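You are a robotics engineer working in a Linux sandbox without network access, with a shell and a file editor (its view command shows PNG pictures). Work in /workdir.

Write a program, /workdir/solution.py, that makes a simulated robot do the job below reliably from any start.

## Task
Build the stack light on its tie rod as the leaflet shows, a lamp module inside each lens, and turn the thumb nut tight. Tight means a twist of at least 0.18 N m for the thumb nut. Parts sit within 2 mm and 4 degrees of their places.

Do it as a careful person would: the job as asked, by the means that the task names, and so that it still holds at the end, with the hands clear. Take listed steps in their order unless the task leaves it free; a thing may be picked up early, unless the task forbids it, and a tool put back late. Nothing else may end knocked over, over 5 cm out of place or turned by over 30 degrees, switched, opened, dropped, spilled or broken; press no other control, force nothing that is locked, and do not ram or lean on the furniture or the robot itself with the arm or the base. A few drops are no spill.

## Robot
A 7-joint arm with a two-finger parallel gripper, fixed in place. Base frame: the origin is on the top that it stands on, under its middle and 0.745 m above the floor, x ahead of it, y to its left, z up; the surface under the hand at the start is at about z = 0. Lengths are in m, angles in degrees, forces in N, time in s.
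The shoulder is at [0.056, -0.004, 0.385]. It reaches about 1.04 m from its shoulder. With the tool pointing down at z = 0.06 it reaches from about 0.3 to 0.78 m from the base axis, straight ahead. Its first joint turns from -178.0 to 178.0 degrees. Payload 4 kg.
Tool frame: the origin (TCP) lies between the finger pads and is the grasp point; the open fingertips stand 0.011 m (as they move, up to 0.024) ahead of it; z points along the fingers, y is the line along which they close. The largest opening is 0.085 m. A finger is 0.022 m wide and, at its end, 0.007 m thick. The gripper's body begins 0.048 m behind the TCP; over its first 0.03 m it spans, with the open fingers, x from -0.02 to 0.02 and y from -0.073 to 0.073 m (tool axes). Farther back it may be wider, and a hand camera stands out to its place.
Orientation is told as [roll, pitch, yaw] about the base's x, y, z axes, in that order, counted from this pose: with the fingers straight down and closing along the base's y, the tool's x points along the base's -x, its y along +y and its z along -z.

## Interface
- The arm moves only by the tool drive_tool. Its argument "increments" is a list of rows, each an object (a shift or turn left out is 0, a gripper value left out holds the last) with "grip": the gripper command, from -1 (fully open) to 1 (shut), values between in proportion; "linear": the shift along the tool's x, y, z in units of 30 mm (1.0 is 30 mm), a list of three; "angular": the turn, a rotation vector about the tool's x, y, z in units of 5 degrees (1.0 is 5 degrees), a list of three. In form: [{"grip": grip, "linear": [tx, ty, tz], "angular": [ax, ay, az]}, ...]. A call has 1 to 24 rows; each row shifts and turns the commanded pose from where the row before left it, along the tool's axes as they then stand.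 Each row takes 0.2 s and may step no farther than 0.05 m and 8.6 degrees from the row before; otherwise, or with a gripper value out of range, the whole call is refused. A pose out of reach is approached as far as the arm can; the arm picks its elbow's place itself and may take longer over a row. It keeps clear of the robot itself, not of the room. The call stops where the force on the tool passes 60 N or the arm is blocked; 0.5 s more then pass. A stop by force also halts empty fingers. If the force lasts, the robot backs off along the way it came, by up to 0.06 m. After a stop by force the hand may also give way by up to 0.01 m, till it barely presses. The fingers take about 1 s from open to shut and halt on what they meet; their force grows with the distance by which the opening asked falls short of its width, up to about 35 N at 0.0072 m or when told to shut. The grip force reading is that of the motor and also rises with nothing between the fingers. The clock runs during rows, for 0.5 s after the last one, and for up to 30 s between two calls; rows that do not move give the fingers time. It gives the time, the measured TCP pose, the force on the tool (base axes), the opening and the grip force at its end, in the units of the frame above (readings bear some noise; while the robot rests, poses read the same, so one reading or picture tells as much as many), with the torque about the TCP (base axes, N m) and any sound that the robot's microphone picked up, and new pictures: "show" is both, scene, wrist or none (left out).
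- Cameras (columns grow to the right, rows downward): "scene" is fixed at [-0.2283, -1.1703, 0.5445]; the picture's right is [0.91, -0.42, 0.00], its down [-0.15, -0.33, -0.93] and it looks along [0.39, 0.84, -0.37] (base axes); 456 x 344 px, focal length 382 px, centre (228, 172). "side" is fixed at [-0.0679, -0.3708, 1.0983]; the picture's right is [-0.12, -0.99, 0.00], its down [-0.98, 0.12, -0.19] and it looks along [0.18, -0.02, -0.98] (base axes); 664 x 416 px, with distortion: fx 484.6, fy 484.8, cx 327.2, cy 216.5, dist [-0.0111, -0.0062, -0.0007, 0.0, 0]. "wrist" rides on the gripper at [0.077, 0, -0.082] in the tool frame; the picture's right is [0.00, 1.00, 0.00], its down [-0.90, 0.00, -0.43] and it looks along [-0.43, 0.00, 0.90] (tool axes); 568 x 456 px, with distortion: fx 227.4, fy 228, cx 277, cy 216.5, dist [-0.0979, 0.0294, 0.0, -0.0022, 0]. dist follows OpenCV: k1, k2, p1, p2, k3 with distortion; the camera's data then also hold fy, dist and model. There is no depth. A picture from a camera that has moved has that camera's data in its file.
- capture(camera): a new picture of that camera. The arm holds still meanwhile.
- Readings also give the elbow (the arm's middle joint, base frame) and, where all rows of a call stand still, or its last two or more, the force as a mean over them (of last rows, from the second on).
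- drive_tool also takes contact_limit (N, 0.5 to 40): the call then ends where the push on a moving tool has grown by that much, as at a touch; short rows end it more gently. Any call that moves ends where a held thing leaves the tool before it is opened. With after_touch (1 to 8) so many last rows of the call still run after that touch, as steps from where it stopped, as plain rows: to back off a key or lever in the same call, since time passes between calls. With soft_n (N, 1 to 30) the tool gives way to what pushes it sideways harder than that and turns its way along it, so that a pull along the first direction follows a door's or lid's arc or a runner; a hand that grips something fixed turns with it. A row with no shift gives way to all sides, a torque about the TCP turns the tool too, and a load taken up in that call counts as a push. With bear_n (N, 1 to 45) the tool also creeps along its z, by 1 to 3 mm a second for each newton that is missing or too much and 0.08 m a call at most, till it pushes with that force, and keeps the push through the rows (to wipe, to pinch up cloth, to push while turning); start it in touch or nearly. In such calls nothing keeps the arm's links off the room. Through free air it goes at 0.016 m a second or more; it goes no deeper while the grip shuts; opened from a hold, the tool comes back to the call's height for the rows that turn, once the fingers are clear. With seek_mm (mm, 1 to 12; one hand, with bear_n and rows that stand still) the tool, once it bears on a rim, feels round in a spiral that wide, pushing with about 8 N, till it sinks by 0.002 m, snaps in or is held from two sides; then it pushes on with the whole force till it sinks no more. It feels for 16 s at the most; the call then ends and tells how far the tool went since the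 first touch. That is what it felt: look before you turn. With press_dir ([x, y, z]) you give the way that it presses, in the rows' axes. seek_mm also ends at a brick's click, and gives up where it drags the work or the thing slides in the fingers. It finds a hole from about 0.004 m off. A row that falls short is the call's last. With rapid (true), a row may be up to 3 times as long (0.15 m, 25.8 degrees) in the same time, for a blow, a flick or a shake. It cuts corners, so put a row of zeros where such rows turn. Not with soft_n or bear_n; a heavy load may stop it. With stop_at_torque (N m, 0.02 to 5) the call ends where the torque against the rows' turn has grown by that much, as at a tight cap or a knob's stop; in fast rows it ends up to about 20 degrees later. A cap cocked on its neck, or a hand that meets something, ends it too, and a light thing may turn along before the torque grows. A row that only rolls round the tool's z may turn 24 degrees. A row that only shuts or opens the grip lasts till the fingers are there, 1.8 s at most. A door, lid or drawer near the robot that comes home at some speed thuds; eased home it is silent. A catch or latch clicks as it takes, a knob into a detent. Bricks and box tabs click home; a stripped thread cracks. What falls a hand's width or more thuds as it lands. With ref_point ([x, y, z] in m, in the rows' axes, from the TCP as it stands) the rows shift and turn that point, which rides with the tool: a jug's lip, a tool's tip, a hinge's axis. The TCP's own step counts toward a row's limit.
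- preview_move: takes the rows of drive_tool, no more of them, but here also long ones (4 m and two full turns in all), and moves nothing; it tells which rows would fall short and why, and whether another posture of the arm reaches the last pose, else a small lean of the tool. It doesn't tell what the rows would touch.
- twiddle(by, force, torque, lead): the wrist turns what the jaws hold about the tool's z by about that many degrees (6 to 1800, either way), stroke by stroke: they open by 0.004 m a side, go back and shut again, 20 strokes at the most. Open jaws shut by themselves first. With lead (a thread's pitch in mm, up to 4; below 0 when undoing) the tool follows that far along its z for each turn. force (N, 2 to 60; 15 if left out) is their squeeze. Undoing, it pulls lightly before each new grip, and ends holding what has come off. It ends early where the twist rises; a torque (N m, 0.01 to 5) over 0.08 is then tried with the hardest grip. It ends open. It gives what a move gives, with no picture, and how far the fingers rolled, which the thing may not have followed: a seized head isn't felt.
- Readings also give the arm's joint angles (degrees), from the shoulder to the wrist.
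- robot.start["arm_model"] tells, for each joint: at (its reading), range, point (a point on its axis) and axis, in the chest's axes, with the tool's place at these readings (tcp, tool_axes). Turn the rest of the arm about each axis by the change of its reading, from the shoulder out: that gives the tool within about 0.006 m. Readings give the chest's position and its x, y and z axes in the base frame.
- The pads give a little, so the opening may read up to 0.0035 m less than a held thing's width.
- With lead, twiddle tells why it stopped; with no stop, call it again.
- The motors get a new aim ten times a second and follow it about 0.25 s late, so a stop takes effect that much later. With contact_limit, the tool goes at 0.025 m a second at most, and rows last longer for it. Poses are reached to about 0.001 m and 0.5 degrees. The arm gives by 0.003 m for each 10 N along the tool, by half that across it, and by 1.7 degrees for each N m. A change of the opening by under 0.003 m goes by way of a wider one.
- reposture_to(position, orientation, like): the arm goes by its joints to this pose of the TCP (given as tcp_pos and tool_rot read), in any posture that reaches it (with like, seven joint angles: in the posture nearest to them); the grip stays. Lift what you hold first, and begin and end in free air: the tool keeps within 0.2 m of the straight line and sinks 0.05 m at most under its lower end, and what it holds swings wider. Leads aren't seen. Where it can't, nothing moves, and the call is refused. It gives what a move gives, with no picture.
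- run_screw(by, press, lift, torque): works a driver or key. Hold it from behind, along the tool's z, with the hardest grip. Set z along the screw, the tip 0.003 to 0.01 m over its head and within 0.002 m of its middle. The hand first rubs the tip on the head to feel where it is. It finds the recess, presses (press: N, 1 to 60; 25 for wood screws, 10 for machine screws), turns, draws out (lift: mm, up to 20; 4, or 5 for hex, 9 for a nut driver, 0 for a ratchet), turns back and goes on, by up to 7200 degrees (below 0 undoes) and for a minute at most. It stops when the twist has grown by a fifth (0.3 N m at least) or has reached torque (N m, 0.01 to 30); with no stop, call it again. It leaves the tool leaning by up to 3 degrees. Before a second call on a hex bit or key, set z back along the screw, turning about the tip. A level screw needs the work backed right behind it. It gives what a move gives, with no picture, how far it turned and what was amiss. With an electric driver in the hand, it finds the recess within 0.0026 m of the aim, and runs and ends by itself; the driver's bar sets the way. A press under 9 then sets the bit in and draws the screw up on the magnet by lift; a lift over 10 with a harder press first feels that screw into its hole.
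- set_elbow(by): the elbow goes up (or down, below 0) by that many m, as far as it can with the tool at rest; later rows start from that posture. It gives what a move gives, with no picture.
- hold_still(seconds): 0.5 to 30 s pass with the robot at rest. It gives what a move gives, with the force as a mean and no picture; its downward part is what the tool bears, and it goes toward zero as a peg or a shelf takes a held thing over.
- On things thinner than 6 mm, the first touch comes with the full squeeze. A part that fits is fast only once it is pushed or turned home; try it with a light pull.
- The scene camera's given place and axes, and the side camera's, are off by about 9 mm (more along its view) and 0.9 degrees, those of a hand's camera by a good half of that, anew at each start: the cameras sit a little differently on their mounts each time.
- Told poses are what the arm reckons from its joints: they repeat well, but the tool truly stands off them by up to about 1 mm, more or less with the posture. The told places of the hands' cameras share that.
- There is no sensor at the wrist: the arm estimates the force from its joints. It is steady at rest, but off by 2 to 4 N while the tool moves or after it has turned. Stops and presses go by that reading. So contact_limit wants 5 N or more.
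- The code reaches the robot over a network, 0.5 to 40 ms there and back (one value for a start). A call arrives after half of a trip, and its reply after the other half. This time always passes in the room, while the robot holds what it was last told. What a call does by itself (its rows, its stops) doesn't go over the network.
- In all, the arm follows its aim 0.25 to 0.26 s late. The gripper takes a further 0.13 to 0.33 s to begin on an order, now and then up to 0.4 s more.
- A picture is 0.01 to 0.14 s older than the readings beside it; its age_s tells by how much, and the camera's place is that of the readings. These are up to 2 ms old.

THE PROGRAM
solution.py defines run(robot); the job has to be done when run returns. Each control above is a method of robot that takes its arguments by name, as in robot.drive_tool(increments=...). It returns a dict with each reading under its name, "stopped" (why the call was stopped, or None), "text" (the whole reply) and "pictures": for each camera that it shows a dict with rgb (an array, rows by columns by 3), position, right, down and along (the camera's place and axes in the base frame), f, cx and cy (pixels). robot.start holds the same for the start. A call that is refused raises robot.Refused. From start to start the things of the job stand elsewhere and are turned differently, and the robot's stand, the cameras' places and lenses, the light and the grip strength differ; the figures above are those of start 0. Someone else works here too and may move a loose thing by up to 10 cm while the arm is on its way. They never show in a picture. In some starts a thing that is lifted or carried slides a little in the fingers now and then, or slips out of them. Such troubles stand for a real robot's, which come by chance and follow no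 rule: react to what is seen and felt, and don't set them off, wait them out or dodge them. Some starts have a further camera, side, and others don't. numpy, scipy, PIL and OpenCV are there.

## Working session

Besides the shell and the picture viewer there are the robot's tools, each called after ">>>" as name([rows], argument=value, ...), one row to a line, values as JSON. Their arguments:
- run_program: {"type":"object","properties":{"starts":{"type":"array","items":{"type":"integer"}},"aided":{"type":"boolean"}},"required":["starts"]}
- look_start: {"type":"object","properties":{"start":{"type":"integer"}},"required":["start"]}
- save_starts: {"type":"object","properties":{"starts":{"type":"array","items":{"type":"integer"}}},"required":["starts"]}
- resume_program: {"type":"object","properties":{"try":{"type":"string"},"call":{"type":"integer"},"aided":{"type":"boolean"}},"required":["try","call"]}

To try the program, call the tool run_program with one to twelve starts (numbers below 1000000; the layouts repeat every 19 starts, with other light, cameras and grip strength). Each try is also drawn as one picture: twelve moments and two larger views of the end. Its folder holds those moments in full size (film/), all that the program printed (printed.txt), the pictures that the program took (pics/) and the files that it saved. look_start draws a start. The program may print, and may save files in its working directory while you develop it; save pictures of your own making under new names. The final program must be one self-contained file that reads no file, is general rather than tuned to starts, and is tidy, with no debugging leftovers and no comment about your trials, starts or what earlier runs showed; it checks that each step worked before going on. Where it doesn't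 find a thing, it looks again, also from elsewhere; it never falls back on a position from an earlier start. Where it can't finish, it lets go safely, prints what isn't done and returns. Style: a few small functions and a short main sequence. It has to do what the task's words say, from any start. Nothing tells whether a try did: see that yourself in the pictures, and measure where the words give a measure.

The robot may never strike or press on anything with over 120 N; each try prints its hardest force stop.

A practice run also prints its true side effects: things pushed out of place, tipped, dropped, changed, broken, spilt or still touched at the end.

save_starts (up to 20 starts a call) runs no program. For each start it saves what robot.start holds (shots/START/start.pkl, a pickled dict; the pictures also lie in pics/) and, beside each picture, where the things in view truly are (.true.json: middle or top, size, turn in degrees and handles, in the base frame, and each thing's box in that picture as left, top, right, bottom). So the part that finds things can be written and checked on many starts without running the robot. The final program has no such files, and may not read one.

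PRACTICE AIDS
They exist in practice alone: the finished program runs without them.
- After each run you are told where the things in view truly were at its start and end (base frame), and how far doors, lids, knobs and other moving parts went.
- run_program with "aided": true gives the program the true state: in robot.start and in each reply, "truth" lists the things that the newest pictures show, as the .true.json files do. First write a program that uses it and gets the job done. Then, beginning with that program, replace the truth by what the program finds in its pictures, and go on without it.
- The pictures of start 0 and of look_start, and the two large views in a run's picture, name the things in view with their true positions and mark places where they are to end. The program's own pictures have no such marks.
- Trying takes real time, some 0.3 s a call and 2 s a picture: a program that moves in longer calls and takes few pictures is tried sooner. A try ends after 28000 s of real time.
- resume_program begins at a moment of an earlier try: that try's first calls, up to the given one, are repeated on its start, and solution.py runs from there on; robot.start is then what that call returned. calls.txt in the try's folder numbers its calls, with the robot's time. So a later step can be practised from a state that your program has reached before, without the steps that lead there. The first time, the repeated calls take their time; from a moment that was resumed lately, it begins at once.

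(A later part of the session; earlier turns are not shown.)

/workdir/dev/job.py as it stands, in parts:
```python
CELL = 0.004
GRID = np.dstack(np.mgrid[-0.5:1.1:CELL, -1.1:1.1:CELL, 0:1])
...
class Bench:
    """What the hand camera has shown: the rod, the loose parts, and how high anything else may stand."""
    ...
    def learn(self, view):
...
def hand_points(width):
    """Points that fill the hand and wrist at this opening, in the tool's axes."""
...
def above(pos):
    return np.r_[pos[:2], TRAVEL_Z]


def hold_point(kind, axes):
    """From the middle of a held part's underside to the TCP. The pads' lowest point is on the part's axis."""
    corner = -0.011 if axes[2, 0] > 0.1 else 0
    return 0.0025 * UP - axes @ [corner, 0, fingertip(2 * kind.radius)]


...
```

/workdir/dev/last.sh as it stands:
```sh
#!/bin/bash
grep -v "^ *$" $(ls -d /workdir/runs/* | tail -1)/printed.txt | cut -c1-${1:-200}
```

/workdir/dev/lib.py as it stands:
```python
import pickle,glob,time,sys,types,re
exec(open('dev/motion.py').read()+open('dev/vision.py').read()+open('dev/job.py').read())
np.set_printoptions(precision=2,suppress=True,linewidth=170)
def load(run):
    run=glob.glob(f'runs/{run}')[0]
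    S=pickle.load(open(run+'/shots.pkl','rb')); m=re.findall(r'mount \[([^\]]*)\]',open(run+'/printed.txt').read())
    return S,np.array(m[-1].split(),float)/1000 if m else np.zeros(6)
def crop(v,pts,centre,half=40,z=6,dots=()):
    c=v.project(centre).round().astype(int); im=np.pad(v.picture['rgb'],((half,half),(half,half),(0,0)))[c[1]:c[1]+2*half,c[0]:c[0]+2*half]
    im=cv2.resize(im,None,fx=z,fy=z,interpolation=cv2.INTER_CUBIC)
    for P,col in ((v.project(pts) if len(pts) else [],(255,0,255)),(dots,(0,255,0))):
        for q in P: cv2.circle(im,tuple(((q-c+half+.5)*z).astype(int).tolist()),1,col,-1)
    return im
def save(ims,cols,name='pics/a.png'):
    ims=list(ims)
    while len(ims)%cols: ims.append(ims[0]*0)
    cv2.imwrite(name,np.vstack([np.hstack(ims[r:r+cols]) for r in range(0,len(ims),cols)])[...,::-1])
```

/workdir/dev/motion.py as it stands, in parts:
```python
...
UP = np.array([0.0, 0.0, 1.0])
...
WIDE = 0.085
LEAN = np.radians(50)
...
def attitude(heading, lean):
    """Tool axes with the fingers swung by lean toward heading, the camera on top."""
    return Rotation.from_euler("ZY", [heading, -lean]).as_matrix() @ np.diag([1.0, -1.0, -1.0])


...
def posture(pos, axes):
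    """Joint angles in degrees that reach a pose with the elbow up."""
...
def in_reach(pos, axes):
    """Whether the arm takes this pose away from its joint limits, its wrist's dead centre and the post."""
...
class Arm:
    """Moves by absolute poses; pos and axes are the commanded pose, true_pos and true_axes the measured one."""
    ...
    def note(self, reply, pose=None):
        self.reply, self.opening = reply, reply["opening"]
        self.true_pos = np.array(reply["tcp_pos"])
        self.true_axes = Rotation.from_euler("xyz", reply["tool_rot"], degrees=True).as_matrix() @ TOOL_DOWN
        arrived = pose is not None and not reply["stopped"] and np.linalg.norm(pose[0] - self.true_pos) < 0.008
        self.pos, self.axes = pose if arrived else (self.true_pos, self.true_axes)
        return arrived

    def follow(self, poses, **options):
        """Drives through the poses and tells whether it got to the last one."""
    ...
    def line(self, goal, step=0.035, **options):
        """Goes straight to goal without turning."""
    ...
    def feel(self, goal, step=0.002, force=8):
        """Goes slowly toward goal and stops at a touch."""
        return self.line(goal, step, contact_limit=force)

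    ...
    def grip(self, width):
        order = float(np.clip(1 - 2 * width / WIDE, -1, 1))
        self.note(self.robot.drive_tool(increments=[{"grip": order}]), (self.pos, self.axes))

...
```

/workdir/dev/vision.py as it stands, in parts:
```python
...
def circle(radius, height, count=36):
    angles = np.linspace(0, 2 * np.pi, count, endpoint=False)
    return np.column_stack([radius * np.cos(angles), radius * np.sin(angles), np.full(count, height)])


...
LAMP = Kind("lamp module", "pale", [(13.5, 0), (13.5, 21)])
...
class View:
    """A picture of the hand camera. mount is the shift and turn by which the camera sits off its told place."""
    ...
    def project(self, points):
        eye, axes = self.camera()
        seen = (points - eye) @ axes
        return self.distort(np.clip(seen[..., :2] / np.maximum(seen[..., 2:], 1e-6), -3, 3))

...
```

```bash
cd /workdir; for s in 1 2 4 5 6 8; do echo == $s; grep -E "^(held|SEAT)" runs/025_start$s/printed.txt | grep -B1 -A1 -E "^SEAT .* ([0-9]{2,}|[2-9])\.[0-9] " | cut -c1-120; done
```

```text
== 1
held white lens [ 1.6 -0.2  0. ] 0.36 0.09 TRUE [([-0.0, -0.0, 0.0], 0)]
SEAT white lens 4.3 0.0455
held white lens [2.  0.3 0. ] 0.23 0.44 TRUE [([-0.0, -0.0, -0.0], 1)]
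held white lens [2.  0.2 0. ] 0.35 -0.0 TRUE [([1.0, 0.0, 0.0], 0)]
SEAT white lens 4.5 0.0459
held white lens [2.1 0.2 0. ] 0.23 0.58 TRUE [([1.0, -0.0, 1.0], 1)]
--
held tier spacer [1.3 0.2 0. ] 0.51 -0.77 TRUE [([0.0, 0.0, -0.0], 0)]
SEAT tier spacer 63.1 0.0455
held tier spacer [1.6 0.3 0. ] 0.47 -0.88 TRUE [([-0.0, -0.0, -0.0], 2)]
--
held lamp module [1.8 0.1 0. ] 0.31 -0.94 TRUE [([-1.0, -0.0, -0.0], 0)]
SEAT lamp module 44.2 0.0264
held lamp module [ 1.5 -0.   0. ] 0.3 -0.59 TRUE [([-0.0, 0.0, 0.0], 0)]
held lamp module [2.  0.6 0. ] 0.3 -0.71 TRUE [([-0.0, 0.0, 0.0], 0)]
SEAT lamp module 44.7 0.0267
held lamp module [1.9 0.4 0. ] 0.3 -0.88 TRUE [([-0.0, 0.0, -0.0], 0)]
held lamp module [2.  0.1 0. ] 0.32 -1.13 TRUE [([-1.0, 0.0, 0.0], 0)]
SEAT lamp module 44.6 0.0267
held lamp module [2.  0.2 0. ] 0.32 -0.78 TRUE [([-0.0, 0.0, -0.0], 0)]
== 2
held lamp module [1.7 0.1 0. ] 0.33 -1.5 TRUE [([1.0, 0.0, -0.0], 0)]
SEAT lamp module 84.3 0.0268
held lamp module [1.5 0.2 0. ] 0.31 -0.83 TRUE [([1.0, -0.0, 0.0], 0)]
--
held lamp module [0.5 0.2 0. ] 0.3 -0.73 TRUE [([-0.0, 1.0, 0.0], 0)]
SEAT lamp module 43.8 0.0268
held lamp module [0.6 0.5 0. ] 0.32 -1.04 TRUE [([0.0, -0.0, 1.0], 0)]
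held lamp module [1.4 0.2 0. ] 0.32 -1.15 TRUE [([-0.0, 0.0, 1.0], 0)]
SEAT lamp module 44.3 0.0268
held lamp module [1.1 0.2 0. ] 0.29 -0.49 TRUE [([-0.0, 0.0, 0.0], 2)]
== 4
held tier spacer [-0.2 -0.6  0. ] 0.37 0.12 TRUE [([-0.0, -0.0, 0.0], 0)]
SEAT tier spacer 2.3 0.0451
held tier spacer [-1.5 -1.1  0. ] 0.0 1.48 TRUE [([0.0, 1.0, -0.0], 0)]
--
held yellow lens [ 1.4 -0.7  0. ] 0.56 -0.64 TRUE [([0.0, 0.0, -0.0], 0)]
SEAT yellow lens 2.9 0.0456
held yellow lens [ 1.9 -0.5  0. ] 0.31 -0.46 TRUE [([1.0, 0.0, 0.0], 0)]
held tier spacer [ 2.2 -0.8  0. ] 0.51 -0.54 TRUE [([1.0, 0.0, 0.0], 0)]
SEAT tier spacer 64.0 0.0468
held tier spacer [ 2.4 -0.6  0. ] 0.51 -0.53 TRUE [([2.0, -0.0, -0.0], 1)]
--
held lamp module [ 2.4 -0.7  0. ] 0.29 -0.41 TRUE [([1.0, -0.0, 0.0], 0)]
SEAT lamp module 44.9 0.026
held lamp module [ 1.6 -0.6  0. ] 0.3 -0.46 TRUE [([1.0, -0.0, 1.0], 0)]
== 5
held lamp module [1.3 0.6 0. ] 0.22 -0.59 TRUE [([0.0, 0.0, -0.0], 0)]
SEAT lamp module 163.8 0.0267
held lamp module [1.  0.3 0. ] 0.28 -0.06 TRUE [([0.0, 0.0, 1.0], 0)]
--
held white lens [0.3 0.3 0. ] 0.37 0.12 TRUE [([-0.0, 0.0, 0.0], 0)]
SEAT white lens 2.9 0.0452
held white lens [-0.3  0.8  0. ] 0.0 1.15 TRUE [([-0.0, 1.0, 0.0], 0)]
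== 6
held lamp module [1.6 0.6 0. ] 0.31 -0.64 TRUE [([0.0, 0.0, 1.0], 0)]
SEAT lamp module 44.2 0.0269
held lamp module [1.4 0.5 0. ] 0.31 -0.62 TRUE [([0.0, 0.0, 0.0], 0)]
== 8
held tier spacer [-1.7 -0.3  0. ] 0.47 -0.61 TRUE [([-1.0, -0.0, 0.0], 0)]
SEAT tier spacer 62.6 0.0461
held tier spacer [-1.5 -0.1  0. ] 0.46 -0.5 TRUE [([-1.0, -0.0, 0.0], 0)]
```

```bash
cd /workdir; cat dev/res.py; sed -n '/^#52 /,/^#64 /p' runs/025_start5/printed.txt | cut -c1-200;  sed -n '55,64p' runs/025_start5/calls.txt | cut -c1-200
```

```text
import numpy as np
def run(robot):
    def nut(): return [t['yaw'] for t in robot.capture(camera='wrist')['truth'] if 'nut' in t['name']]
    def turn(d,**k):
        n=int(abs(d)/8.1)+1; return robot.drive_tool(increments=[{"angular":[0,0,d/5/n]}]*n,**k)
    turn(-110)
    robot.drive_tool(increments=[{"grip":1}])
    for k in range(13):
        r=turn(8); t=[r['torque'][2]]+[robot.hold_still(seconds=0.5)['torque'][2] for _ in range(2)]
        print(r['tool_rot'][2],t,nut(),r['opening'])
    for q in (0.2,0.3,0.45,0.6):
        a=r['tool_rot'][2]; r=turn(24,stop_at_torque=q); print(q,round(a-r['tool_rot'][2],1),r['stopped'],r['torque'][2])
    print(nut())
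    print(' '*2600)
#52 stack/pick/view PIC 12 
close lamp module [ 349.  -553.8    0. ] 0.79 0.37
#53 stack/pick/line t85.3 p[350.9 -542.6 71.6] F[1.2 0.1 -0.3] o41.2 g0 q[-40 63 4 103 -69 -40 16]   
#54 stack/pick/feel/line t87.7 p[350.3 -543.3 26.3] F[-0.5 -0.6 0.4] o40.9 g0 q[-40 69 4 100 -66 -42 11]   
#55 stack/pick/grip t89.5 p[350.3 -543.2 26.4] F[-1.2 -0.7 -0.6] o26.7 g34 q[-40 69 4 100 -66 -42 11]   
#56 stack/slide_on/go_over/travel/rise/line t91.6 p[350.5 -542.5 301.2] F[1.1 -0.6 -1.0] o26.7 g34 q[-41 35 3 103 -102 -40 60]   
#57 stack/slide_on/go_over/travel/sweep t92.9 p[249.8 -475.8 300.5] F[0.7 -0.8 -0.1] o26.7 g34 q[-40 27 4 119 -99 -44 46]   
#58 stack/slide_on/go_over/travel/sweep/reposture t93.7 p[250.2 -475.8 300.1] F[0.0 -1.2 -0.5] o26.7 g34 q[-42 27 2 119 -99 -44 46]   
#59 stack/slide_on/line t94.6 p[249.6 -474.8 271.9] F[-0.2 -1.4 0.0] o26.7 g34 q[-41 31 3 120 -94 -43 39]   
#60 stack/slide_on/check_held/view PIC 13 [('lamp module', [0.246, -0.485, 0.256], 0)]
held lamp module [1.3 0.6 0. ] 0.22 -0.59 TRUE [([0.0, 0.0, -0.0], 0)]
#61 stack/slide_on/feel/line t96.4 p[250.4 -475.3 255.2] F[-1.1 2.6 -1.3] o26.7 g34 q[-40 33 4 121 -91 -43 35] STOP  
SEAT lamp module 163.8 0.0267
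#62 stack/slide_on/check_held/view PIC 14 [('lamp module', [0.247, -0.486, 0.24], 0)]
held lamp module [1.  0.3 0. ] 0.28 -0.06 TRUE [([0.0, 0.0, 1.0], 0)]
SETBACK the lamp module does not go down to its seat
#63 rise/line t97.5 p[249.8 -475.3 300.3] F[0.8 0.1 -2.1] o26.7 g34 q[-41 27 3 119 -99 -44 46]   
set down lamp module [ 0.384 -0.512  0.   ]
#64 set_down/go_over/travel/sweep t99.0 p[386.9 -500.4 300.3] F[-0.8 0.0 -1.5] o26.7 g34 q[-36 35 0 102 -105 -46 59]   
55 89.5 s drive_tool
56 91.6 s drive_tool
57 92.9 s drive_tool
58 93.7 s reposture_to
59 94.6 s drive_tool
60 94.7 s capture
61 96.4 s drive_tool
62 96.4 s capture
63 97.5 s drive_tool
64 99.0 s drive_tool
```

```bash
cd /workdir; python3 - <<'E'
exec(open('dev/lib.py').read())
ims=[]
for s in (1,2,5,6):
    S,m=load(f'025_start{s}')
    rod=np.array(re.findall(r'rod \[([^\]]*)\]',open(f'runs/025_start{s}/printed.txt').read())[-1].split(),float)/1000
    ii=[i for i,p in enumerate(S) if p['tag'].endswith('survey/view')]
    for i in ii:
        v=View(S[i],m); print(s,i,v.project(rod+[0,0,.234]))
    v=View(S[ii[0]],m)
    ims.append(cv2.resize(S[ii[0]]['rgb'],None,fx=1,fy=1))
    ims.append(cv2.resize(S[ii[1]]['rgb'],None,fx=1,fy=1))
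save(ims[:4],2)
E
```

```text
1 9 [286.5  260.97]
1 10 [322.78  91.98]
2 8 [261.03 256.99]
2 9 [223.34  41.71]
5 9 [277.69 256.64]
5 10 [279.15  57.46]
6 11 [278.93 272.36]
6 12 [296.41  87.32]
```

View /workdir/pics/a.png

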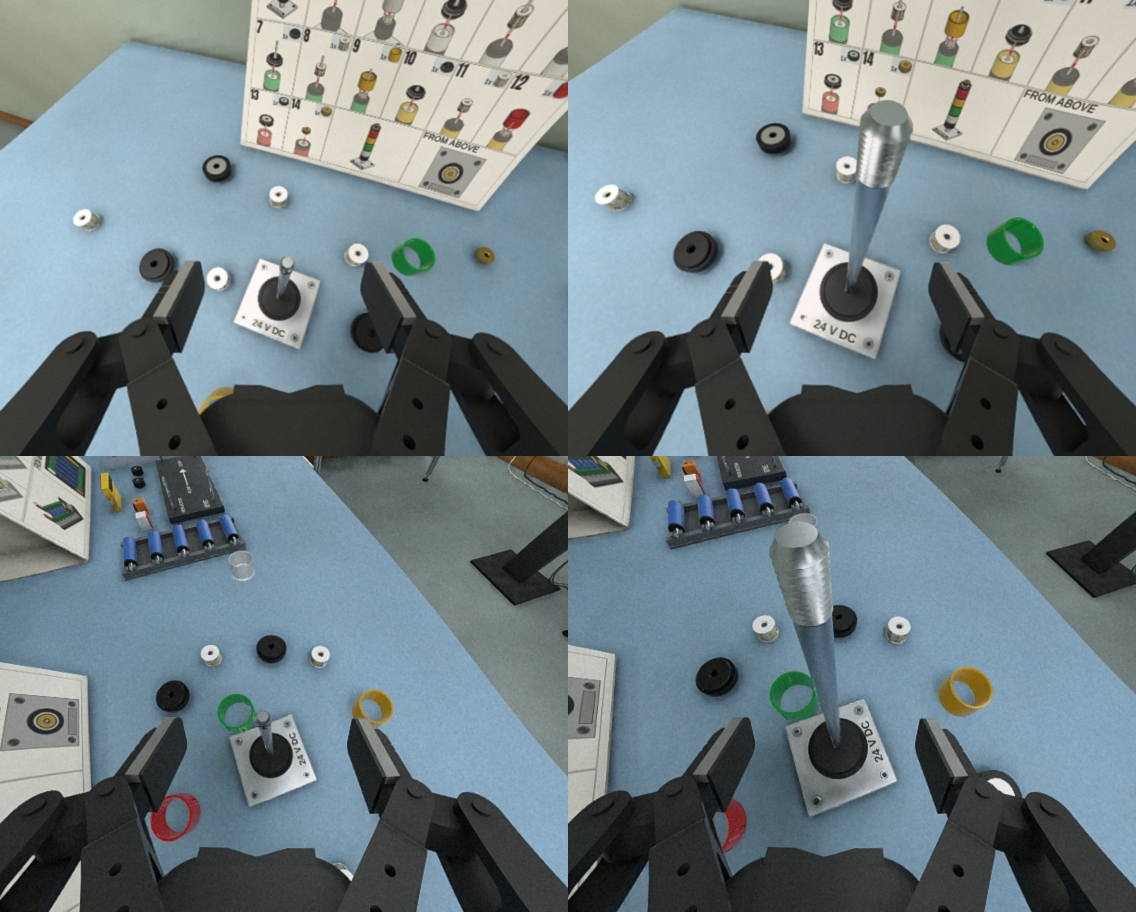

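```bash
cd /workdir; cat > dev/res.py <<'E'


def run(robot):
    arm = Arm(robot)
    c = np.array([0.2500, -0.4752, 0.2719]); axes = arm.axes
    fwd = np.r_[axes[:2, 2], 0]; fwd /= np.linalg.norm(fwd); side = np.cross(UP, fwd)
    A = np.array([fwd, side, UP])
    def state(tag):
        r = arm.reply
        t = [(t['centre'], t['tilt']) for t in robot.capture(camera='wrist')['truth'] if t['centre'][2] > 0.14]
        print(tag, 't', r['t'], np.round(A @ (arm.true_pos - c) * 1000, 1), 'rot', np.round(Rotation.from_matrix(arm.true_axes @ axes.T).as_rotvec(degrees=True), 1), 'F', np.round(A @ r['contact_force'], 1), t, r['stopped'], {k: v for k, v in r.items() if 'seek' in k or 'seek' in str(v)[:300] or 'press' in k or 'bear' in k or 'touch' in k} )
    def back():
        arm.line(np.r_[arm.true_pos[:2], c[2]], 0.01); arm.follow([(c, axes)])
    down = (axes.T @ -UP).tolist()
    for method in ('limit', 'seek', 'soft'):
        for off in [(1.2, 0), (-1.2, 0), (0, 1.5), (2.5, 0)]:
            p = c + A.T @ np.r_[off, -10] / 1000
            arm.line(p)
            if method == 'limit':
                arm.feel(p - 0.035 * UP, 0.002, 20)
            elif method == 'soft':
                arm.follow([(q, axes) for q in np.linspace(p, p - 0.035 * UP, 25)[1:]], soft_n=5, contact_limit=20)
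            else:
                if not arm.feel(p - 0.035 * UP, 0.002, 6):
                    state('  touch')
                    arm.note(robot.drive_tool(increments=[{}] * 2, bear_n=8, seek_mm=3, press_dir=down))
                    if off == (2.5, 0): print(arm.reply['text'][-900:])
            state(f'{method} {off}')
            back()
        state('back')
    print(' ' * 2600)
E
cat dev/motion.py dev/res.py > solution.py
```

```text
(no output)
```

>>> resume_program(try="025_start5", call=59, aided=true)

```text
start 5: the program ran to its end; ended at 208 s after 69 calls; force stops 0; side effects: tower lamp is still touched; picture: runs/026_start5/film.png
truly, at the start (base frame, m): lamp module middle [0.349, -0.553, 0.011], turned -102.0 degrees; white lens middle [0.195, -0.596, 0.016], turned 49.0 degrees; tier spacer middle [0.39, -0.397, 0.009], turned -69.0 degrees; lamp module middle [0.279, -0.561, 0.011], turned -74.0 degrees; green lens middle [0.408, -0.62, 0.016], turned -95.0 degrees; tier spacer middle [0.183, -0.424, 0.009], turned 95.0 degrees; lamp module middle [0.206, -0.241, 0.011], turned -126.0 degrees; yellow lens middle [0.08, -0.644, 0.016], turned 134.0 degrees; tier spacer middle [0.293, -0.653, 0.009], turned -179.0 degrees; lamp module middle [0.221, -0.346, 0.011], turned 154.0 degrees; red lens middle [0.199, -0.807, 0.016], turned 7.0 degrees; top cover middle [0.31, -0.369, 0.009], turned -117.0 degrees; thumb nut middle [0.064, -0.448, 0.007], turned 174.0 degrees
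truly, at the end (base frame, m): lamp module middle [0.246, -0.484, 0.26], turned -113.0 degrees; white lens middle [0.195, -0.596, 0.016], turned 49.0 degrees; tier spacer middle [0.39, -0.397, 0.009], turned -69.0 degrees; lamp module middle [0.279, -0.561, 0.011], turned -74.0 degrees; green lens middle [0.408, -0.62, 0.016], turned -95.0 degrees; tier spacer middle [0.183, -0.424, 0.009], turned 95.0 degrees; lamp module middle [0.206, -0.241, 0.011], turned -126.0 degrees; yellow lens middle [0.08, -0.644, 0.016], turned 134.0 degrees; tier spacer middle [0.293, -0.653, 0.009], turned -179.0 degrees; lamp module middle [0.221, -0.346, 0.011], turned 154.0 degrees; red lens middle [0.199, -0.807, 0.016], turned 7.0 degrees; top cover middle [0.31, -0.369, 0.009], turned -117.0 degrees; thumb nut middle [0.064, -0.448, 0.007], turned 174.0 degrees; stack light leaflet middle [0.577, -0.547, 0.133], turned -92.0 degrees
```

```bash
cd /workdir; dev/last.sh 500
```

```text
limit (1.2, 0) t 99.5 [  0.1   0.3 -44.2] rot [ 0.1 -0.   0. ] F [-0.3 -0.4  0.9] [([0.246, -0.486, 0.212], 0)] None {}
limit (-1.2, 0) t 106.6 [ -1.4  -0.1 -44.1] rot [-0.  -0.1 -0. ] F [ 2.3 -0.4  1.8] [([0.247, -0.484, 0.212], 0)] None {}
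limit (0, 1.5) t 113.7 [ -1.1   0.4 -43.4] rot [ 0.   0.1 -0.2] F [ 0.8 -1.9  1.6] [([0.247, -0.485, 0.213], 0)] None {}
limit (2.5, 0) t 119.3 [  0.2   0.5 -16.1] rot [-0.3  0.1 -0.3] F [-0.9 -0.1  0. ] [([0.247, -0.486, 0.24], 0)] stopped in row 11: the force on the tool changed by as much as was asked; the commanded pose now lies on the row's line, as far along as the tool got {}
back t 121.0 [-1.5  1.3 -0.2] rot [ 0.1 -0.2 -0.2] F [-0.1 -0.5 -0.6] [([0.248, -0.485, 0.256], 0)] None {}
seek (1.2, 0) t 125.8 [ -0.9   0.5 -44.8] rot [0.1 0.1 0. ] F [ 2.9 -2.1  1.5] [([0.247, -0.485, 0.212], 0)] None {}
  touch t 130.4 [ -2.7   0.8 -14.7] rot [ 0.1  0.  -0.1] F [ 1.5 -0.4  1.4] [([0.248, -0.483, 0.242], 0)] stopped in row 5: the force on the tool changed by as much as was asked; the commanded pose now lies on the row's line, as far along as the tool got {}
seek (-1.2, 0) t 139.4 [ -0.6  -0.7 -95.3] rot [ 1.4 -0.7 -0.4] F [ 0.4 -0.6  0.8] [([0.246, -0.484, 0.161], 2)] None {'the tool went since the first touch': [-0.0021, -0.0013, -0.0799]}
  touch t 145.0 [ -0.4   1.4 -16.2] rot [ 0.3  0.3 -0.6] F [-1.5 -1.5  2.3] [([0.247, -0.485, 0.24], 0)] stopped in row 6: the force on the tool changed by as much as was asked; the commanded pose now lies on the row's line, as far along as the tool got {}
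seek (0, 1.5) t 154.4 [ -1.   -1.  -96.4] rot [-1.8 -2.4  1.5] F [-1.1  0.6 -0.3] [([0.247, -0.485, 0.16], 3)] None {'the tool went since the first touch': [-0.0019, 0.0011, -0.0802]}
  touch t 159.9 [  3.5  -0.1 -13.8] rot [-0.1 -0.3 -0. ] F [-0.3  0.8  0.9] [([0.245, -0.489, 0.243], 1)] stopped in row 5: the force on the tool changed by as much as was asked; the commanded pose now lies on the row's line, as far along as the tool got {}
t: 170.9
tcp_pos: [0.2506, -0.4752, 0.1781]
tool_rot: [-0.1, 49.8, 69.7]
contact_force: [0.8, -0.3, 0.3]
mean force: [0.12, 0.6, 2.53]
torque: [-0.16, 0.13, -0.05]
opening: 0.0267
gripper_force: 33.8
joint angles: [-34.4, 45.1, 12.1, 121.8, -79.4, -37.6, 15.3]
elbow: [0.3042, -0.1741, 0.6812]
joints allow a turn about the tool's z of: [190.0, -340.0]
the tool went since the first touch: [0.002, 0.0035, -0.08]
chest position: [0.0, -0.0001, 0.3848]
chest axes: [[1.0, 0.0, 0.0], [0.0, 1.0, 0.0], [0.0, 0.0, 1.0]]
seek (2.5, 0) t 170.9 [ -0.2   0.6 -93.8] rot [ 0.4 -0.1 -0.3] F [0.  0.9 0.3] [([0.247, -0.486, 0.162], 0)] None {'the tool went since the first touch': [0.002, 0.0035, -0.08]}
back t 174.3 [-0.2 -0.3  0.3] rot [-0.   0.2 -0.2] F [-0.   0.1 -0.4] [([0.246, -0.485, 0.257], 0)] None {}
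soft (1.2, 0) t 180.4 [ -0.3  -0.7 -43.8] rot [-0.1  0.2  0.2] F [0.9 0.1 0.4] [([0.245, -0.485, 0.213], 0)] None {}
soft (-1.2, 0) t 188.7 [ -1.5  -0.2 -42.6] rot [-0.2  0.3  0.2] F [2.5 0.1 0.7] [([0.246, -0.484, 0.214], 0)] None {}
soft (0, 1.5) t 197.0 [ -1.6   0.3 -41.6] rot [-0.2  0.2 -0.3] F [ 2.5 -1.3  0.7] [([0.247, -0.484, 0.215], 0)] None {}
soft (2.5, 0) t 205.3 [ -0.   -0.5 -41.4] rot [ 0.3 -0.2 -0.2] F [-0.1  0.1 -0.1] [([0.246, -0.485, 0.215], 0)] None {}
back t 207.6 [-1.5 -0.9  3.3] rot [ 0.3 -0.1 -0.3] F [ 0.7  0.1 -1.6] [([0.246, -0.484, 0.26], 0)] None {}
```

```bash
cd /workdir
grep -E "^#(311|330) " runs/025_start7/printed.txt | cut -c1-500; grep -E "^plan" runs/025_start7/printed.txt | tail -8; grep -E "REFUSED" runs/025_start[78]/printed.txt | cut -c1-260 | awk '{$1=$2=""; print}' | sort | uniq -c; grep -E "^held" runs/025_start3/printed.txt; sed -n '/^#258 /,/^#284 /p' runs/025_start3/printed.txt | cut -c1-180
```

```text
#311 stack/pick/line t526.5 p[121.4 246.7 120.4] F[6.0 2.1 -2.8] o41.1 g0 q[45 56 -2 110 154 -62 -9]  {'out of reach, approached as far as the arm can': "row 6 (row 6: the arm would meet the robot's body; short by 0.008 m and 0.0 degrees)"} 
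#330 stack/pick/line t546.9 p[121.3 242.1 124.5] F[0.7 1.3 0.4] o41.1 g0 q[35 54 -2 120 143 -54 -7]  {'out of reach, approached as far as the arm can': "row 6 (row 6: the arm would meet the robot's body; short by 0.013 m and 0.0 degrees)"} 
plan yellow lens [366.5 328.2   0. ] 0.012
plan tier spacer [171.4 377.2   0. ] 0.0112000005
plan tier spacer [171.7 377.4   0. ] 0.0112000005
plan lamp module [110.6 244.1   0. ] 0.0
plan lamp module [110.5 243.7   0. ] 0.0
plan lamp module [110.3 244.    0. ] 0.0
plan lamp module [110.5 243.7   0. ] 0.0
plan lamp module [110.6 243.9   0. ] 0.0
     26   reposture_to REFUSED it found no way there; nothing moved
held lamp module [ 1.6 -1.7  0. ] 0.21 -0.34 TRUE [([1.0, -1.0, -0.0], 0)]
held white lens [-2.  -1.5  0. ] 0.34 0.75 TRUE [([-1.0, -0.0, 0.0], 0)]
held tier spacer [ 0.5 -1.4  0. ] 0.31 -0.41 TRUE [([1.0, 0.0, 1.0], 0)]
held lamp module [ 0.4 -1.6  0. ] 0.21 0.18 TRUE [([1.0, -0.0, 0.0], 0)]
held green lens [ 0.6 -1.4  0. ] 0.46 -0.14 TRUE [([0.0, -1.0, -0.0], 0)]
held tier spacer [ 0.5 -1.2  0. ] 0.34 -0.4 TRUE [([1.0, -0.0, -0.0], 0)]
held lamp module [ 0.8 -1.4  0. ] 0.23 -0.22 TRUE [([1.0, -0.0, 0.0], 0)]
held yellow lens [ 0.3 -1.5  0. ] 0.45 -0.26 TRUE [([1.0, -0.0, 0.0], 0)]
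held tier spacer [-0.5 -1.1  0. ] 0.43 -0.57 TRUE [([0.0, -0.0, -0.0], 179)]
held lamp module [ 1.1 -1.3  0. ] 0.32 -0.82 TRUE [([0.0, -1.0, 0.0], 1)]
held red lens [ 0.3 -1.5  0. ] 0.45 0.15 TRUE [([0.0, -1.0, -0.0], 0)]
held top cover [-0.  -1.2  0. ] 0.4 -0.42 TRUE [([1.0, -0.0, -0.0], 0)]
held thumb nut [ 1.  -1.2  0. ] 0.31 0.14 TRUE [([2.0, 1.0, -0.0], 1)]
#258 stack/pick/feel/line t413.0 p[134.0 -635.8 24.2] F[-0.5 0.8 1.0] o60.7 g0 q[-106 72 -4 86 91 -42 -29]   
#259 stack/pick/grip t414.8 p[133.9 -635.8 24.4] F[-0.4 0.7 1.3] o46.0 g25 q[-106 72 -4 86 92 -42 -29]   
#260 stack/slide_on/go_over/travel/rise/line t417.5 p[134.1 -636.0 300.2] F[-0.4 0.1 0.8] o39.3 g0 q[-102 41 3 90 112 -52 -65]  {'heard': 'thud'} 
#261 stack/slide_on/go_over/travel/sweep t418.2 p[134.0 -635.9 299.9] F[-0.1 -0.8 0.1] o39.3 g0 q[-102 41 3 90 112 -52 -65] STOP {'stopped in row 1': 'the held thing left the tool;
SETBACK the arm was held up on its way
#262 grip t419.7 p[134.0 -635.9 299.8] F[-0.2 -0.7 0.1] o85.3 g0 q[-102 41 3 90 112 -52 -65]   
#263 view PIC 41 [('tier spacer', [0.136, -0.656, 0.009], 180)]
plan tier spacer [ 135.4 -654.7    0. ] 0.012
#264 stack/pick/go_over/travel/sweep t422.0 p[126.0 -652.6 300.5] F[-0.8 0.6 -1.9] o85.3 g0 q[-104 52 4 64 124 -75 -68]   
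#265 stack/pick/go_over/travel/sweep/reposture t422.8 p[126.5 -652.3 300.1] F[-1.0 0.7 -2.0] o85.3 g0 q[-104 52 2 65 126 -74 -68]   
#266 stack/pick/view PIC 42 [('tier spacer', [0.136, -0.656, 0.009], 180)]
plan tier spacer [ 135.5 -654.7    0. ] 0.012
#267 stack/pick/grip t424.5 p[126.5 -652.3 300.3] F[-0.8 1.1 -2.2] o61.2 g0 q[-104 52 2 65 126 -74 -68]   
#268 stack/pick/line t426.6 p[126.3 -652.1 79.4] F[-2.5 -1.9 -0.2] o61.2 g0 q[-106 73 -1 65 121 -62 -51]   
#269 stack/pick/view PIC 43 [('tier spacer', [0.136, -0.656, 0.009], 180)]
close tier spacer [ 135.7 -655.6    0. ] 0.91 -0.4
#270 stack/pick/line t427.4 p[126.8 -652.8 70.3] F[-2.9 -1.1 -0.2] o61.2 g0 q[-106 74 -1 64 121 -61 -50]   
#271 stack/pick/feel/line t429.9 p[126.7 -653.2 25.0] F[1.2 1.1 -1.6] o61.2 g0 q[-106 79 -2 61 121 -60 -48]   
#272 stack/pick/grip t431.6 p[126.6 -653.4 25.3] F[1.1 0.6 -1.3] o45.5 g23 q[-106 79 -2 61 121 -60 -48]   
#273 stack/slide_on/go_over/travel/rise/line t433.9 p[127.4 -653.5 300.9] F[1.6 -1.1 0.3] o45.5 g23 q[-104 52 2 64 125 -74 -68]   
#274 stack/slide_on/go_over/travel/sweep t436.0 p[166.4 -651.1 300.4] F[3.8 0.3 -1.1] o45.5 g22 q[-99 40 0 91 110 -45 -68]   
#275 stack/slide_on/go_over/travel/sweep/reposture t436.8 p[165.5 -651.3 300.1] F[3.5 1.1 -1.0] o45.5 g22 q[-98 40 2 91 109 -46 -68]   
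#276 stack/slide_on/go_over/travel/sweep t438.9 p[151.0 -614.1 300.0] F[2.7 1.0 -1.1] o45.5 g22 q[-93 30 0 112 71 -24 -49]   
#277 stack/slide_on/go_over/travel/sweep/reposture t439.7 p[150.7 -614.2 299.8] F[2.5 0.8 -0.9] o45.5 g22 q[-93 30 0 112 72 -24 -50]   
#278 stack/slide_on/go_over/travel/sweep t441.6 p[94.5 -535.4 300.2] F[1.9 0.2 0.8] o45.5 g22 q[-68 22 24 132 22 -24 -25]   
#279 stack/slide_on/go_over/travel/sweep/reposture t443.5 p[94.3 -535.5 300.1] F[1.8 2.0 0.0] o45.5 g23 q[-86 21 1 131 3 -22 -3]   
#280 stack/slide_on/go_over/travel/sweep t445.6 p[93.7 -529.4 300.4] F[3.9 -0.2 -1.0] o45.5 g23 q[-47 25 32 129 -44 -18 13]   
#281 stack/slide_on/go_over/travel/sweep/reposture t447.6 p[92.9 -529.3 300.4] F[1.6 0.0 -2.1] o45.5 g22 q[-69 23 5 128 -57 -27 31]   
#282 stack/slide_on/go_over/travel/sweep t449.5 p[100.8 -475.5 299.8] F[1.0 -1.2 0.0] o45.5 g22 q[-54 24 5 126 -96 -43 41]   
#283 stack/slide_on/go_over/travel/sweep/reposture t450.3 p[100.7 -475.7 299.5] F[1.3 -0.6 -0.5] o45.5 g22 q[-56 24 3 126 -96 -44 41]   
#284 stack/slide_on/line t451.2 p[100.9 -475.3 271.7] F[1.7 0.8 0.2] o45.5 g22 q[-55 28 4 127 -90 -43 33]   
```

```bash
cd /workdir; cat > dev/res.py <<'E'


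def run(robot):
    arm = Arm(robot)
    spot = np.array([0.1105, 0.244, 0])
    arm.grip(0.041)
    def rows(poses):
        return [{"linear": (axes.T @ (p2 - p) / 0.03).tolist(), "angular": (Rotation.from_matrix(axes.T @ a2).as_rotvec(degrees=True) / 5).tolist()} for (p, axes), (p2, a2) in zip([(arm.pos, arm.axes)] + poses, poses)]
    for lean in (0, np.radians(25), LEAN):
        for h in range(0, 360, 15):
            axes = attitude(np.radians(h), lean); pos = spot + hold_point(LAMP, axes)
            ok = [bool(in_reach(p, axes)) for p in np.linspace(pos, above(pos), 3)]
            r = robot.preview_move(increments=rows([(above(pos), axes), (pos, axes)]))
            print(round(np.degrees(lean)), h, ok, posture(pos, axes).round(), posture(above(pos), axes)[3].round(), r['text'].replace('\n', ' ')[:210])
    print(' ' * 2600)
E
cat dev/motion.py dev/vision.py dev/job.py dev/res.py > solution.py
```

```text
(no output)
```

>>> run_program(starts=[7], aided=true)

```text
start 7: the program ran to its end; ended at 5 s after 73 calls; force stops 0; side effects: none; picture: runs/027_start7/film.png
truly, at the start (base frame, m): lamp module middle [0.206, 0.302, 0.011], turned -63.0 degrees; white lens middle [0.395, 0.554, 0.016], turned 122.0 degrees; tier spacer middle [0.054, 0.375, 0.009], turned -36.0 degrees; lamp module middle [0.411, 0.21, 0.011], turned -21.0 degrees; green lens middle [0.448, 0.658, 0.016], turned -164.0 degrees; tier spacer middle [0.173, 0.377, 0.009], turned -30.0 degrees; lamp module middle [0.112, 0.244, 0.011], turned -26.0 degrees; yellow lens middle [0.367, 0.328, 0.016], turned 8.0 degrees; tier spacer middle [0.554, 0.538, 0.009], turned -97.0 degrees; lamp module middle [0.275, 0.563, 0.011], turned -73.0 degrees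; red lens middle [0.346, 0.625, 0.016], turned 24.0 degrees; top cover middle [0.192, 0.554, 0.009], turned -112.0 degrees; thumb nut middle [0.475, 0.517, 0.007], turned 166.0 degrees
truly, at the end (base frame, m): lamp module middle [0.206, 0.302, 0.011], turned -63.0 degrees; white lens middle [0.395, 0.554, 0.016], turned 122.0 degrees; tier spacer middle [0.054, 0.375, 0.009], turned -36.0 degrees; lamp module middle [0.411, 0.21, 0.011], turned -21.0 degrees; green lens middle [0.448, 0.658, 0.016], turned -164.0 degrees; tier spacer middle [0.173, 0.377, 0.009], turned -30.0 degrees; lamp module middle [0.112, 0.244, 0.011], turned -26.0 degrees; yellow lens middle [0.367, 0.328, 0.016], turned 8.0 degrees; tier spacer middle [0.554, 0.538, 0.009], turned -97.0 degrees; lamp module middle [0.275, 0.563, 0.011], turned -73.0 degrees; red lens middle [0.346, 0.625, 0.016], turned 24.0 degrees; top cover middle [0.192, 0.554, 0.009], turned -112.0 degrees; thumb nut middle [0.475, 0.517, 0.007], turned 166.0 degrees
```

```bash
cd /workdir; dev/last.sh 400 | sed 's/True/1/g; s/False/0/g; s/  */ /g; s/the arm would meet//g; s/degrees//g' | cut -c1-200 | head -4
```

```text
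0 0 [0, 0, 1] [ 78. 53. 0. 143. -0. -16. -78.] 128.0 would fall short: row 2 (row 2:  the robot's body; short by 0.097 m and 0.0 ; no clear posture reaches the last pose from here)
0 15 [0, 0, 1] [ 78. 53. 0. 143. -0. -16. -63.] 128.0 would fall short: row 2 (row 2:  the robot's body; short by 0.1 m and 0.0 ; no clear posture reaches the last pose from here; it does with the too
0 30 [0, 0, 1] [ 78. 53. 0. 143. -0. -16. -48.] 128.0 would fall short: row 2 (row 2:  the robot's body; short by 0.1 m and 0.0 ; no clear posture reaches the last pose from here; it does with the too
0 45 [0, 0, 1] [ 78. 53. 0. 143. -0. -16. -33.] 128.0 would fall short: row 2 (row 2:  the robot's body; short by 0.056 m and 0.0 ; no clear posture reaches the last pose from here; it does with the t
```

```bash
cd /workdir; dev/last.sh 400 | sed "s/True/1/g; s/False/0/g; s/  */ /g; s/the arm would meet//g; s/degrees//g; s/would fall short: //; s/no clear posture reaches the last pose from here/NO/; s/the robot's//; s/short by//; s/; it does with.*/ lean/; s/\. / /g; s/, //g; s/row \(.\) (row .:/R\1/" | cut -c1-110
```

```text
0 0 [001] [ 78 53 0 143 -0 -16 -78.] 128.0 R2   body;  0.097 m and 0.0 ; NO)
0 15 [001] [ 78 53 0 143 -0 -16 -63.] 128.0 R2   body;  0.1 m and 0.0 ; NO lean
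0 30 [001] [ 78 53 0 143 -0 -16 -48.] 128.0 R2   body;  0.1 m and 0.0 ; NO lean
0 45 [001] [ 78 53 0 143 -0 -16 -33.] 128.0 R2   body;  0.056 m and 0.0 ; NO lean
0 60 [001] [ 78 53 0 143 -0 -16 -18.] 128.0 every row is in reach
0 75 [001] [ 78 53 0 143 -0 -16 -3.] 128.0 every row is in reach
0 90 [001] [ 78 53 0 143 -0 -16 12.] 128.0 every row is in reach
0 105 [001] [ 78 53 0 143 -0 -16 27.] 128.0 R2   body;  0.027 m and 0.0 ; NO lean
0 120 [001] [ 78 53 0 143 -0 -16 42.] 128.0 R2   body;  0.057 m and 0.0 ; NO lean
0 135 [001] [ 78 53 0 143 -0 -16 57.] 128.0 R2   body;  0.097 m and 0.0 ; NO lean
0 150 [001] [ 78 53 0 143 -0 -16 72.] 128.0 R2   body;  0.1 m and 0.0 ; NO)
0 165 [001] [ 78 53 0 143 -0 -16 87.] 128.0 R2   body;  0.1 m and 0.0 ; NO)
0 180 [001] [ 78 53 0 143 -0 -16 102.] 128.0 R2   body;  0.097 m and 0.0 ; NO)
0 195 [001] [ 78 53 0 143 -0 -16 117.] 128.0 R2   body;  0.1 m and 0.0 ; NO lean
0 210 [001] [ 78 53 0 143 0 -16 132.] 128.0 R2   body;  0.1 m and 0.0 ; NO lean
0 225 [000] [ 78 53 0 143 -0 -16 147.] 128.0 R2   body;  0.056 m and 0.0 ; NO lean
0 240 [000] [ 78 53 0 143 -0 -16 162.] 128.0 every row is in reach
0 255 [000] [ 78 53 0 143 -0 -16 177.] 128.0 every row is in reach
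0 270 [000] [ 78 53 0 143 -0 -16 -168.] 128.0 every row is in reach
0 285 [000] [ 78 53 0 143 0 -16 -153.] 128.0 R2   body;  0.03 m and 0.0 ; NO lean
0 300 [001] [ 78 53 0 143 -0 -16 -138.] 128.0 R2   body;  0.057 m and 0.0 ; NO lean
0 315 [001] [ 78 53 0 143 -0 -16 -123.] 128.0 R2   body;  0.097 m and 0.0 ; NO lean
0 330 [001] [ 78 53 0 143 -0 -16 -108.] 128.0 R2   body;  0.1 m and 0.0 ; NO)
0 345 [001] [ 78 53 0 143 -0 -16 -93.] 128.0 R2   body;  0.1 m and 0.0 ; NO)
25 0 [000] [108 58 0 140 -68 -26 -45.] 130.0 R2   body;  0.269 m and 1.0 ; NO)
25 15 [000] [110 61 0 146 -47 -35 -54.] 135.0 row 12 (row 1:   body;  0.035 m and 15.0 ; NO)
25 30 [000] [109 66 0 152 -34 -49 -55.] 140.0 row 12 (row 1:   body;  0.021 m and 8.0 ; NO)
25 45 [000] [105 74 0 158 -24 -66 -48.] 144.0 R2 joint 4 at its end (1 is at the shoulder);  0.255 m and 0.0 ;
25 60 [000] [ 97 82 0 163 -15 -86 -33.] 146.0 R2 joint 4 at its end (1 is at the shoulder);  0.271 m and 0.0 ;
25 75 [000] [ 82 88 0 165 -3 -99 -7.] 148.0 row 12 (row 1: joint 4 at its end (1 is at the shoulder);  0.015 m
25 90 [000] [ 66 86 0 164 10 -93 23.] 147.0 row 12 (row 1: joint 4 at its end (1 is at the shoulder);  0.009 m
25 105 [000] [ 54 77 0 160 20 -75 43.] 145.0 R2 joint 4 at its end (1 is at the shoulder);  0.264 m and 0.0 ; 
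25 120 [000] [ 48 69 0 155 29 -56 53.] 142.0 R2 joint 4 at its end (1 is at the shoulder);  0.236 m and 0.0 ; 
25 135 [001] [ 47 63 0 149 41 -40 55.] 137.0 R2 joint 4 at its end (1 is at the shoulder);  0.188 m and 0.0 ; 
25 150 [001] [ 47 59 0 143 58 -29 50.] 133.0 R2   body;  0.092 m and 0.0 ; NO)
25 165 [101] [ 50 57 0 137 82 -23 36.] 128.0 R2   body;  0.096 m and 0.0 ; NO lean
25 180 [111] [ 53 56 0 132 109 -21 19.] 123.0 R2   body;  0.098 m and 0.0 ; NO lean
25 195 [111] [ 58 56 0 128 132 -23 6.] 119.0 R2   body;  0.095 m and 0.0 ; another posture of the arm reaches 
25 210 [111] [ 62 56 0 124 149 -26 -1.] 116.0 R2   body;  0.095 m and 0.0 ; another posture of the arm reaches
25 225 [111] [ 67 56 0 121 160 -28 -3.] 113.0 R2   body;  0.093 m and 0.0 ; another posture of the arm reaches
25 240 [100] [ 72 56 0 119 170 -30 -2.] 111.0 every row is in reach
25 255 [000] [ 77 56 0 118 178 -31 -0.] 111.0 every row is in reach
25 270 [000] [ 82 56 0 119 -174 -31 1.] 111.0 every row is in reach
25 285 [110] [ 87 56 0 120 -165 -29 3.] 112.0 every row is in reach
25 300 [111] [ 92 56 0 123 -154 -27 2.] 115.0 R2   body;  0.092 m and 0.0 ; another posture of the arm reaches
25 315 [111] [ 97 56 0 126 -140 -24 -2.] 118.0 R2   body;  0.093 m and 0.0 ; NO lean
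25 330 [000] [ 101 56 0 130 -120 -22 -12.] 121.0 R2   body;  0.095 m and 0.0 ; NO lean
25 345 [000] [105 57 0 135 -94 -21 -28.] 126.0 R2   body;  0.096 m and 0.0 ; NO)
50 0 [000] [ 129 70 0 125 -117 -42 -18.] 128.0 row 12 (row 1: joint 4 at its end (1 is at the shoulder);  0.14
50 15 [000] [136 73 0 134 -96 -41 -36.] 137.0 row 12 (row 1: joint 4 at its end (1 is at the shoulder);  0.154
50 30 [000] [144 80 0 142 -74 -47 -57.] 147.0 row 12 (row 1: joint 4 at its end (1 is at the shoulder);  0.147
50 45 [000] [151 92 0 150 -57 -61 -77.] 156.0 row 12 (row 1: joint 4 at its end (1 is at the shoulder);  0.135
50 60 [000] [158 111 0 157 -50 -82 -94.] 166.0 row 12 (row 1: joint 4 at its end (1 is at the shoulder);  0.12
50 75 [000] [ 162 135 0 161 -54 -108 -109.] 173.0 row 12 (row 1: joint 4 at its end (1 is at the shoulder);  0
50 90 [000] [ -5 121 0 159 50 -93 101.] 170.0 row 12 (row 1: joint 4 at its end (1 is at the shoulder);  0.08 
50 105 [000] [ 2 99 0 154 53 -69 85.] 161.0 row 12 (row 1: joint 4 at its end (1 is at the shoulder);  0.052 m
50 120 [000] [ 9 84 0 146 66 -52 66.] 151.0 row 12 (row 1: joint 4 at its end (1 is at the shoulder);  0.019 m
50 135 [100] [ 17 76 0 137 86 -43 45.] 142.0 R2   body;  0.091 m and 0.0 ; NO lean
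50 150 [111] [ 24 71 0 129 108 -41 25.] 132.0 R2   body;  0.094 m and 0.0 ; NO lean
50 165 [111] [ 32 69 0 120 126 -44 10.] 124.0 R2   body;  0.098 m and 0.0 ; another posture of the arm reaches
50 180 [111] [ 39 68 0 113 140 -49 1.] 116.0 R2   body;  0.098 m and 0.0 ; another posture of the arm reaches 
50 195 [111] [ 47 69 0 106 151 -55 -4.] 108.0 R2   body;  0.093 m and 0.0 ; another posture of the arm reaches
50 210 [111] [ 54 69 0 100 159 -60 -5.] 102.0 R2   body;  0.087 m and 0.0 ; another posture of the arm reaches
50 225 [111] [ 62 70 0 95 166 -64 -5.] 98.0 every row is in reach
50 240 [000] [ 69 71 0 92 172 -67 -3.] 95.0 every row is in reach
50 255 [000] [ 77 71 0 91 179 -68 -1.] 93.0 every row is in reach
50 270 [000] [ 84 71 0 91 -175 -68 2.] 94.0 every row is in reach
50 285 [111] [ 92 70 0 94 -169 -66 4.] 96.0 every row is in reach
50 300 [000] [ 99 70 0 97 -162 -62 5.] 100.0 every row is in reach
50 315 [000] [ 107 69 0 103 -154 -57 5.] 106.0 R2   body;  0.083 m and 0.0 ; another posture of the arm reache
50 330 [000] [ 114 69 0 109 -145 -52 2.] 112.0 R2   body;  0.09 m and 0.0 ; NO lean
50 345 [000] [ 122 69 0 117 -133 -46 -5.] 120.0 R2   body;  0.094 m and 0.0 ; NO lean
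```

```bash
cd /workdir
cat dev/v3.py; cat > dev/v4.py <<'E'
exec(open('dev/lib.py').read())
def rebuild(run,upto):
    S,m=load(run); b=Bench(None); b.mount=m
    b.rod=np.array(re.findall(r'rod \[([^\]]*)\]',open(glob.glob(f'runs/{run}')[0]+'/printed.txt').read())[-1].split(),float)/1000
    for i,p in enumerate(S[:upto]):
        if p['tcp_pos'][2]>0.29 and not 'held' in p['tag']: b.learn(View(p,m))
    return S,b
def draw(b,c,half=0.3,z=4):
    h=np.minimum(b.heights,0.15)/0.15; im=cv2.applyColorMap(np.uint8(h**.5*255),cv2.COLORMAP_VIRIDIS)[...,::-1]
    i,j=np.round((np.r_[c,0]-GRID[0,0])[:2]/CELL).astype(int); n=int(half/CELL)
    im=cv2.resize(im[i-n:i+n,j-n:j+n],None,fx=z,fy=z,interpolation=cv2.INTER_NEAREST)
    P=lambda p:(int(((p[1]-GRID[0,0,1])/CELL-j+n+.5)*z),int(((p[0]-GRID[0,0,0])/CELL-i+n+.5)*z))
    for k,s in b.parts: cv2.circle(im,P(s),int(k.radius/CELL*z),(255,255,255),1)
    cv2.rectangle(im,P((-.145,-.125)),P((.125,.215)),(255,0,0))
    return im[::-1,::-1]
if __name__=='__main__':
    ims=[]
    for run,c in (('025_start7',(.15,.3)),('025_start8',(.2,.25))):
        S,b=rebuild(run,999 if '7' in run else 14); ims.append(draw(b,c))
    save(ims,2)
E
python3 dev/v4.py; grep -E "^plan" runs/025_start8/printed.txt | awk '{printf "%s; ", $0}'
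```

```text
import pickle,glob,time,sys,types
exec(open('dev/motion.py').read()+open('dev/vision.py').read()+open('dev/job.py').read())
np.set_printoptions(precision=1,suppress=True,linewidth=170)
ims=[]
for run in sorted(glob.glob(sys.argv[1])):
    S=pickle.load(open(run+'/shots.pkl','rb'))[:8]; b=Bench(None); t0=time.time()
    views=[View(p,b.mount) for p in S]; calibrate(views,b.mount); t1=time.time()
    b.rod=np.median([s for v in views for s in v.find(BASE)],0)
    for v in views: b.learn(v)
    t2=time.time()
    arm=Arm(types.SimpleNamespace(start=S[-1])); print(run,len(b.parts),'t',t1-t0,t2-t1)
    im=cv2.applyColorMap(np.uint8(np.clip(b.heights/0.35,0,1)**.5*255),cv2.COLORMAP_TURBO)
    px=lambda p:tuple(((p-GRID[0,0])[1::-1]/CELL).round().astype(int).tolist())
    for k,s in b.parts+[(SPACER,b.rod+0.065*UP)]:
        m,g,ax=approach(arm,b,k,s,0 if k is NUT else LEAN)
        print(k.name[:6],round(g*1000),ax is not None and round(np.degrees(to_polar(s,ax)[3])),end=' | ')
        cv2.circle(im,px(s),int(k.radius/CELL),(255,255,255),1)
        if ax is not None: cv2.line(im,px(s),px(s-0.31*ax[:,2]),(255,0,255),1)
    print(time.time()-t2); ims.append(im)
cv2.imwrite('pics/a.png',np.vstack([np.hstack(ims[:3]),np.hstack(ims[3:6])]))
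plan lamp module [153.1 242.    0. ] 0.0087876; plan lamp module [153.9 242.    0. ] 0.0087876; plan white lens [459.2 -43.2   0. ] 0.012; plan white lens [459.4 -45.    0. ] 0.012; plan tier spacer [640.4 192.4   0. ] 0.012; plan tier spacer [640.5 192.    0. ] 0.012; plan lamp module [329.7 386.4   0. ] 0.012; plan lamp module [330.2 386.3   0. ] 0.012; plan green lens [631.9 295.4   0. ] 0.012; plan green lens [632.2 295.1   0. ] 0.012; plan tier spacer [552.2 264.5   0. ] 0.012; plan tier spacer [552.8 264.1   0. ] 0.012; plan lamp module [417.9 261.4   0. ] 0.012; plan lamp module [417.7 261.7   0. ] 0.012; plan yellow lens [304.5  58.3   0. ] 0.0; plan yellow lens [303.8  58.4   0. ] 0.0; plan tier spacer [535.  355.9  -0. ] 0.012; plan tier spacer [453.4 145.6   0. ] 0.012; plan tier spacer [453.2 145.5   0. ] 0.012; plan tier spacer [479.2 198.5   0. ] 0.012; plan lamp module [ 42.9 381.6   0. ] 0.0; plan lamp module [ 43.7 381.3   0. ] 0.0; plan red lens [519.2 352.2   0. ] 0.012; plan red lens [519.3 351.7   0. ] 0.012; plan top cover [140.4 347.3  -0. ] 0.012; plan top cover [141.2 347.2  -0. ] 0.012; plan thumb nut [334.1 300.3   0. ] 0.012; plan thumb nut [334.3 299.7   0. ] 0.012; 
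```

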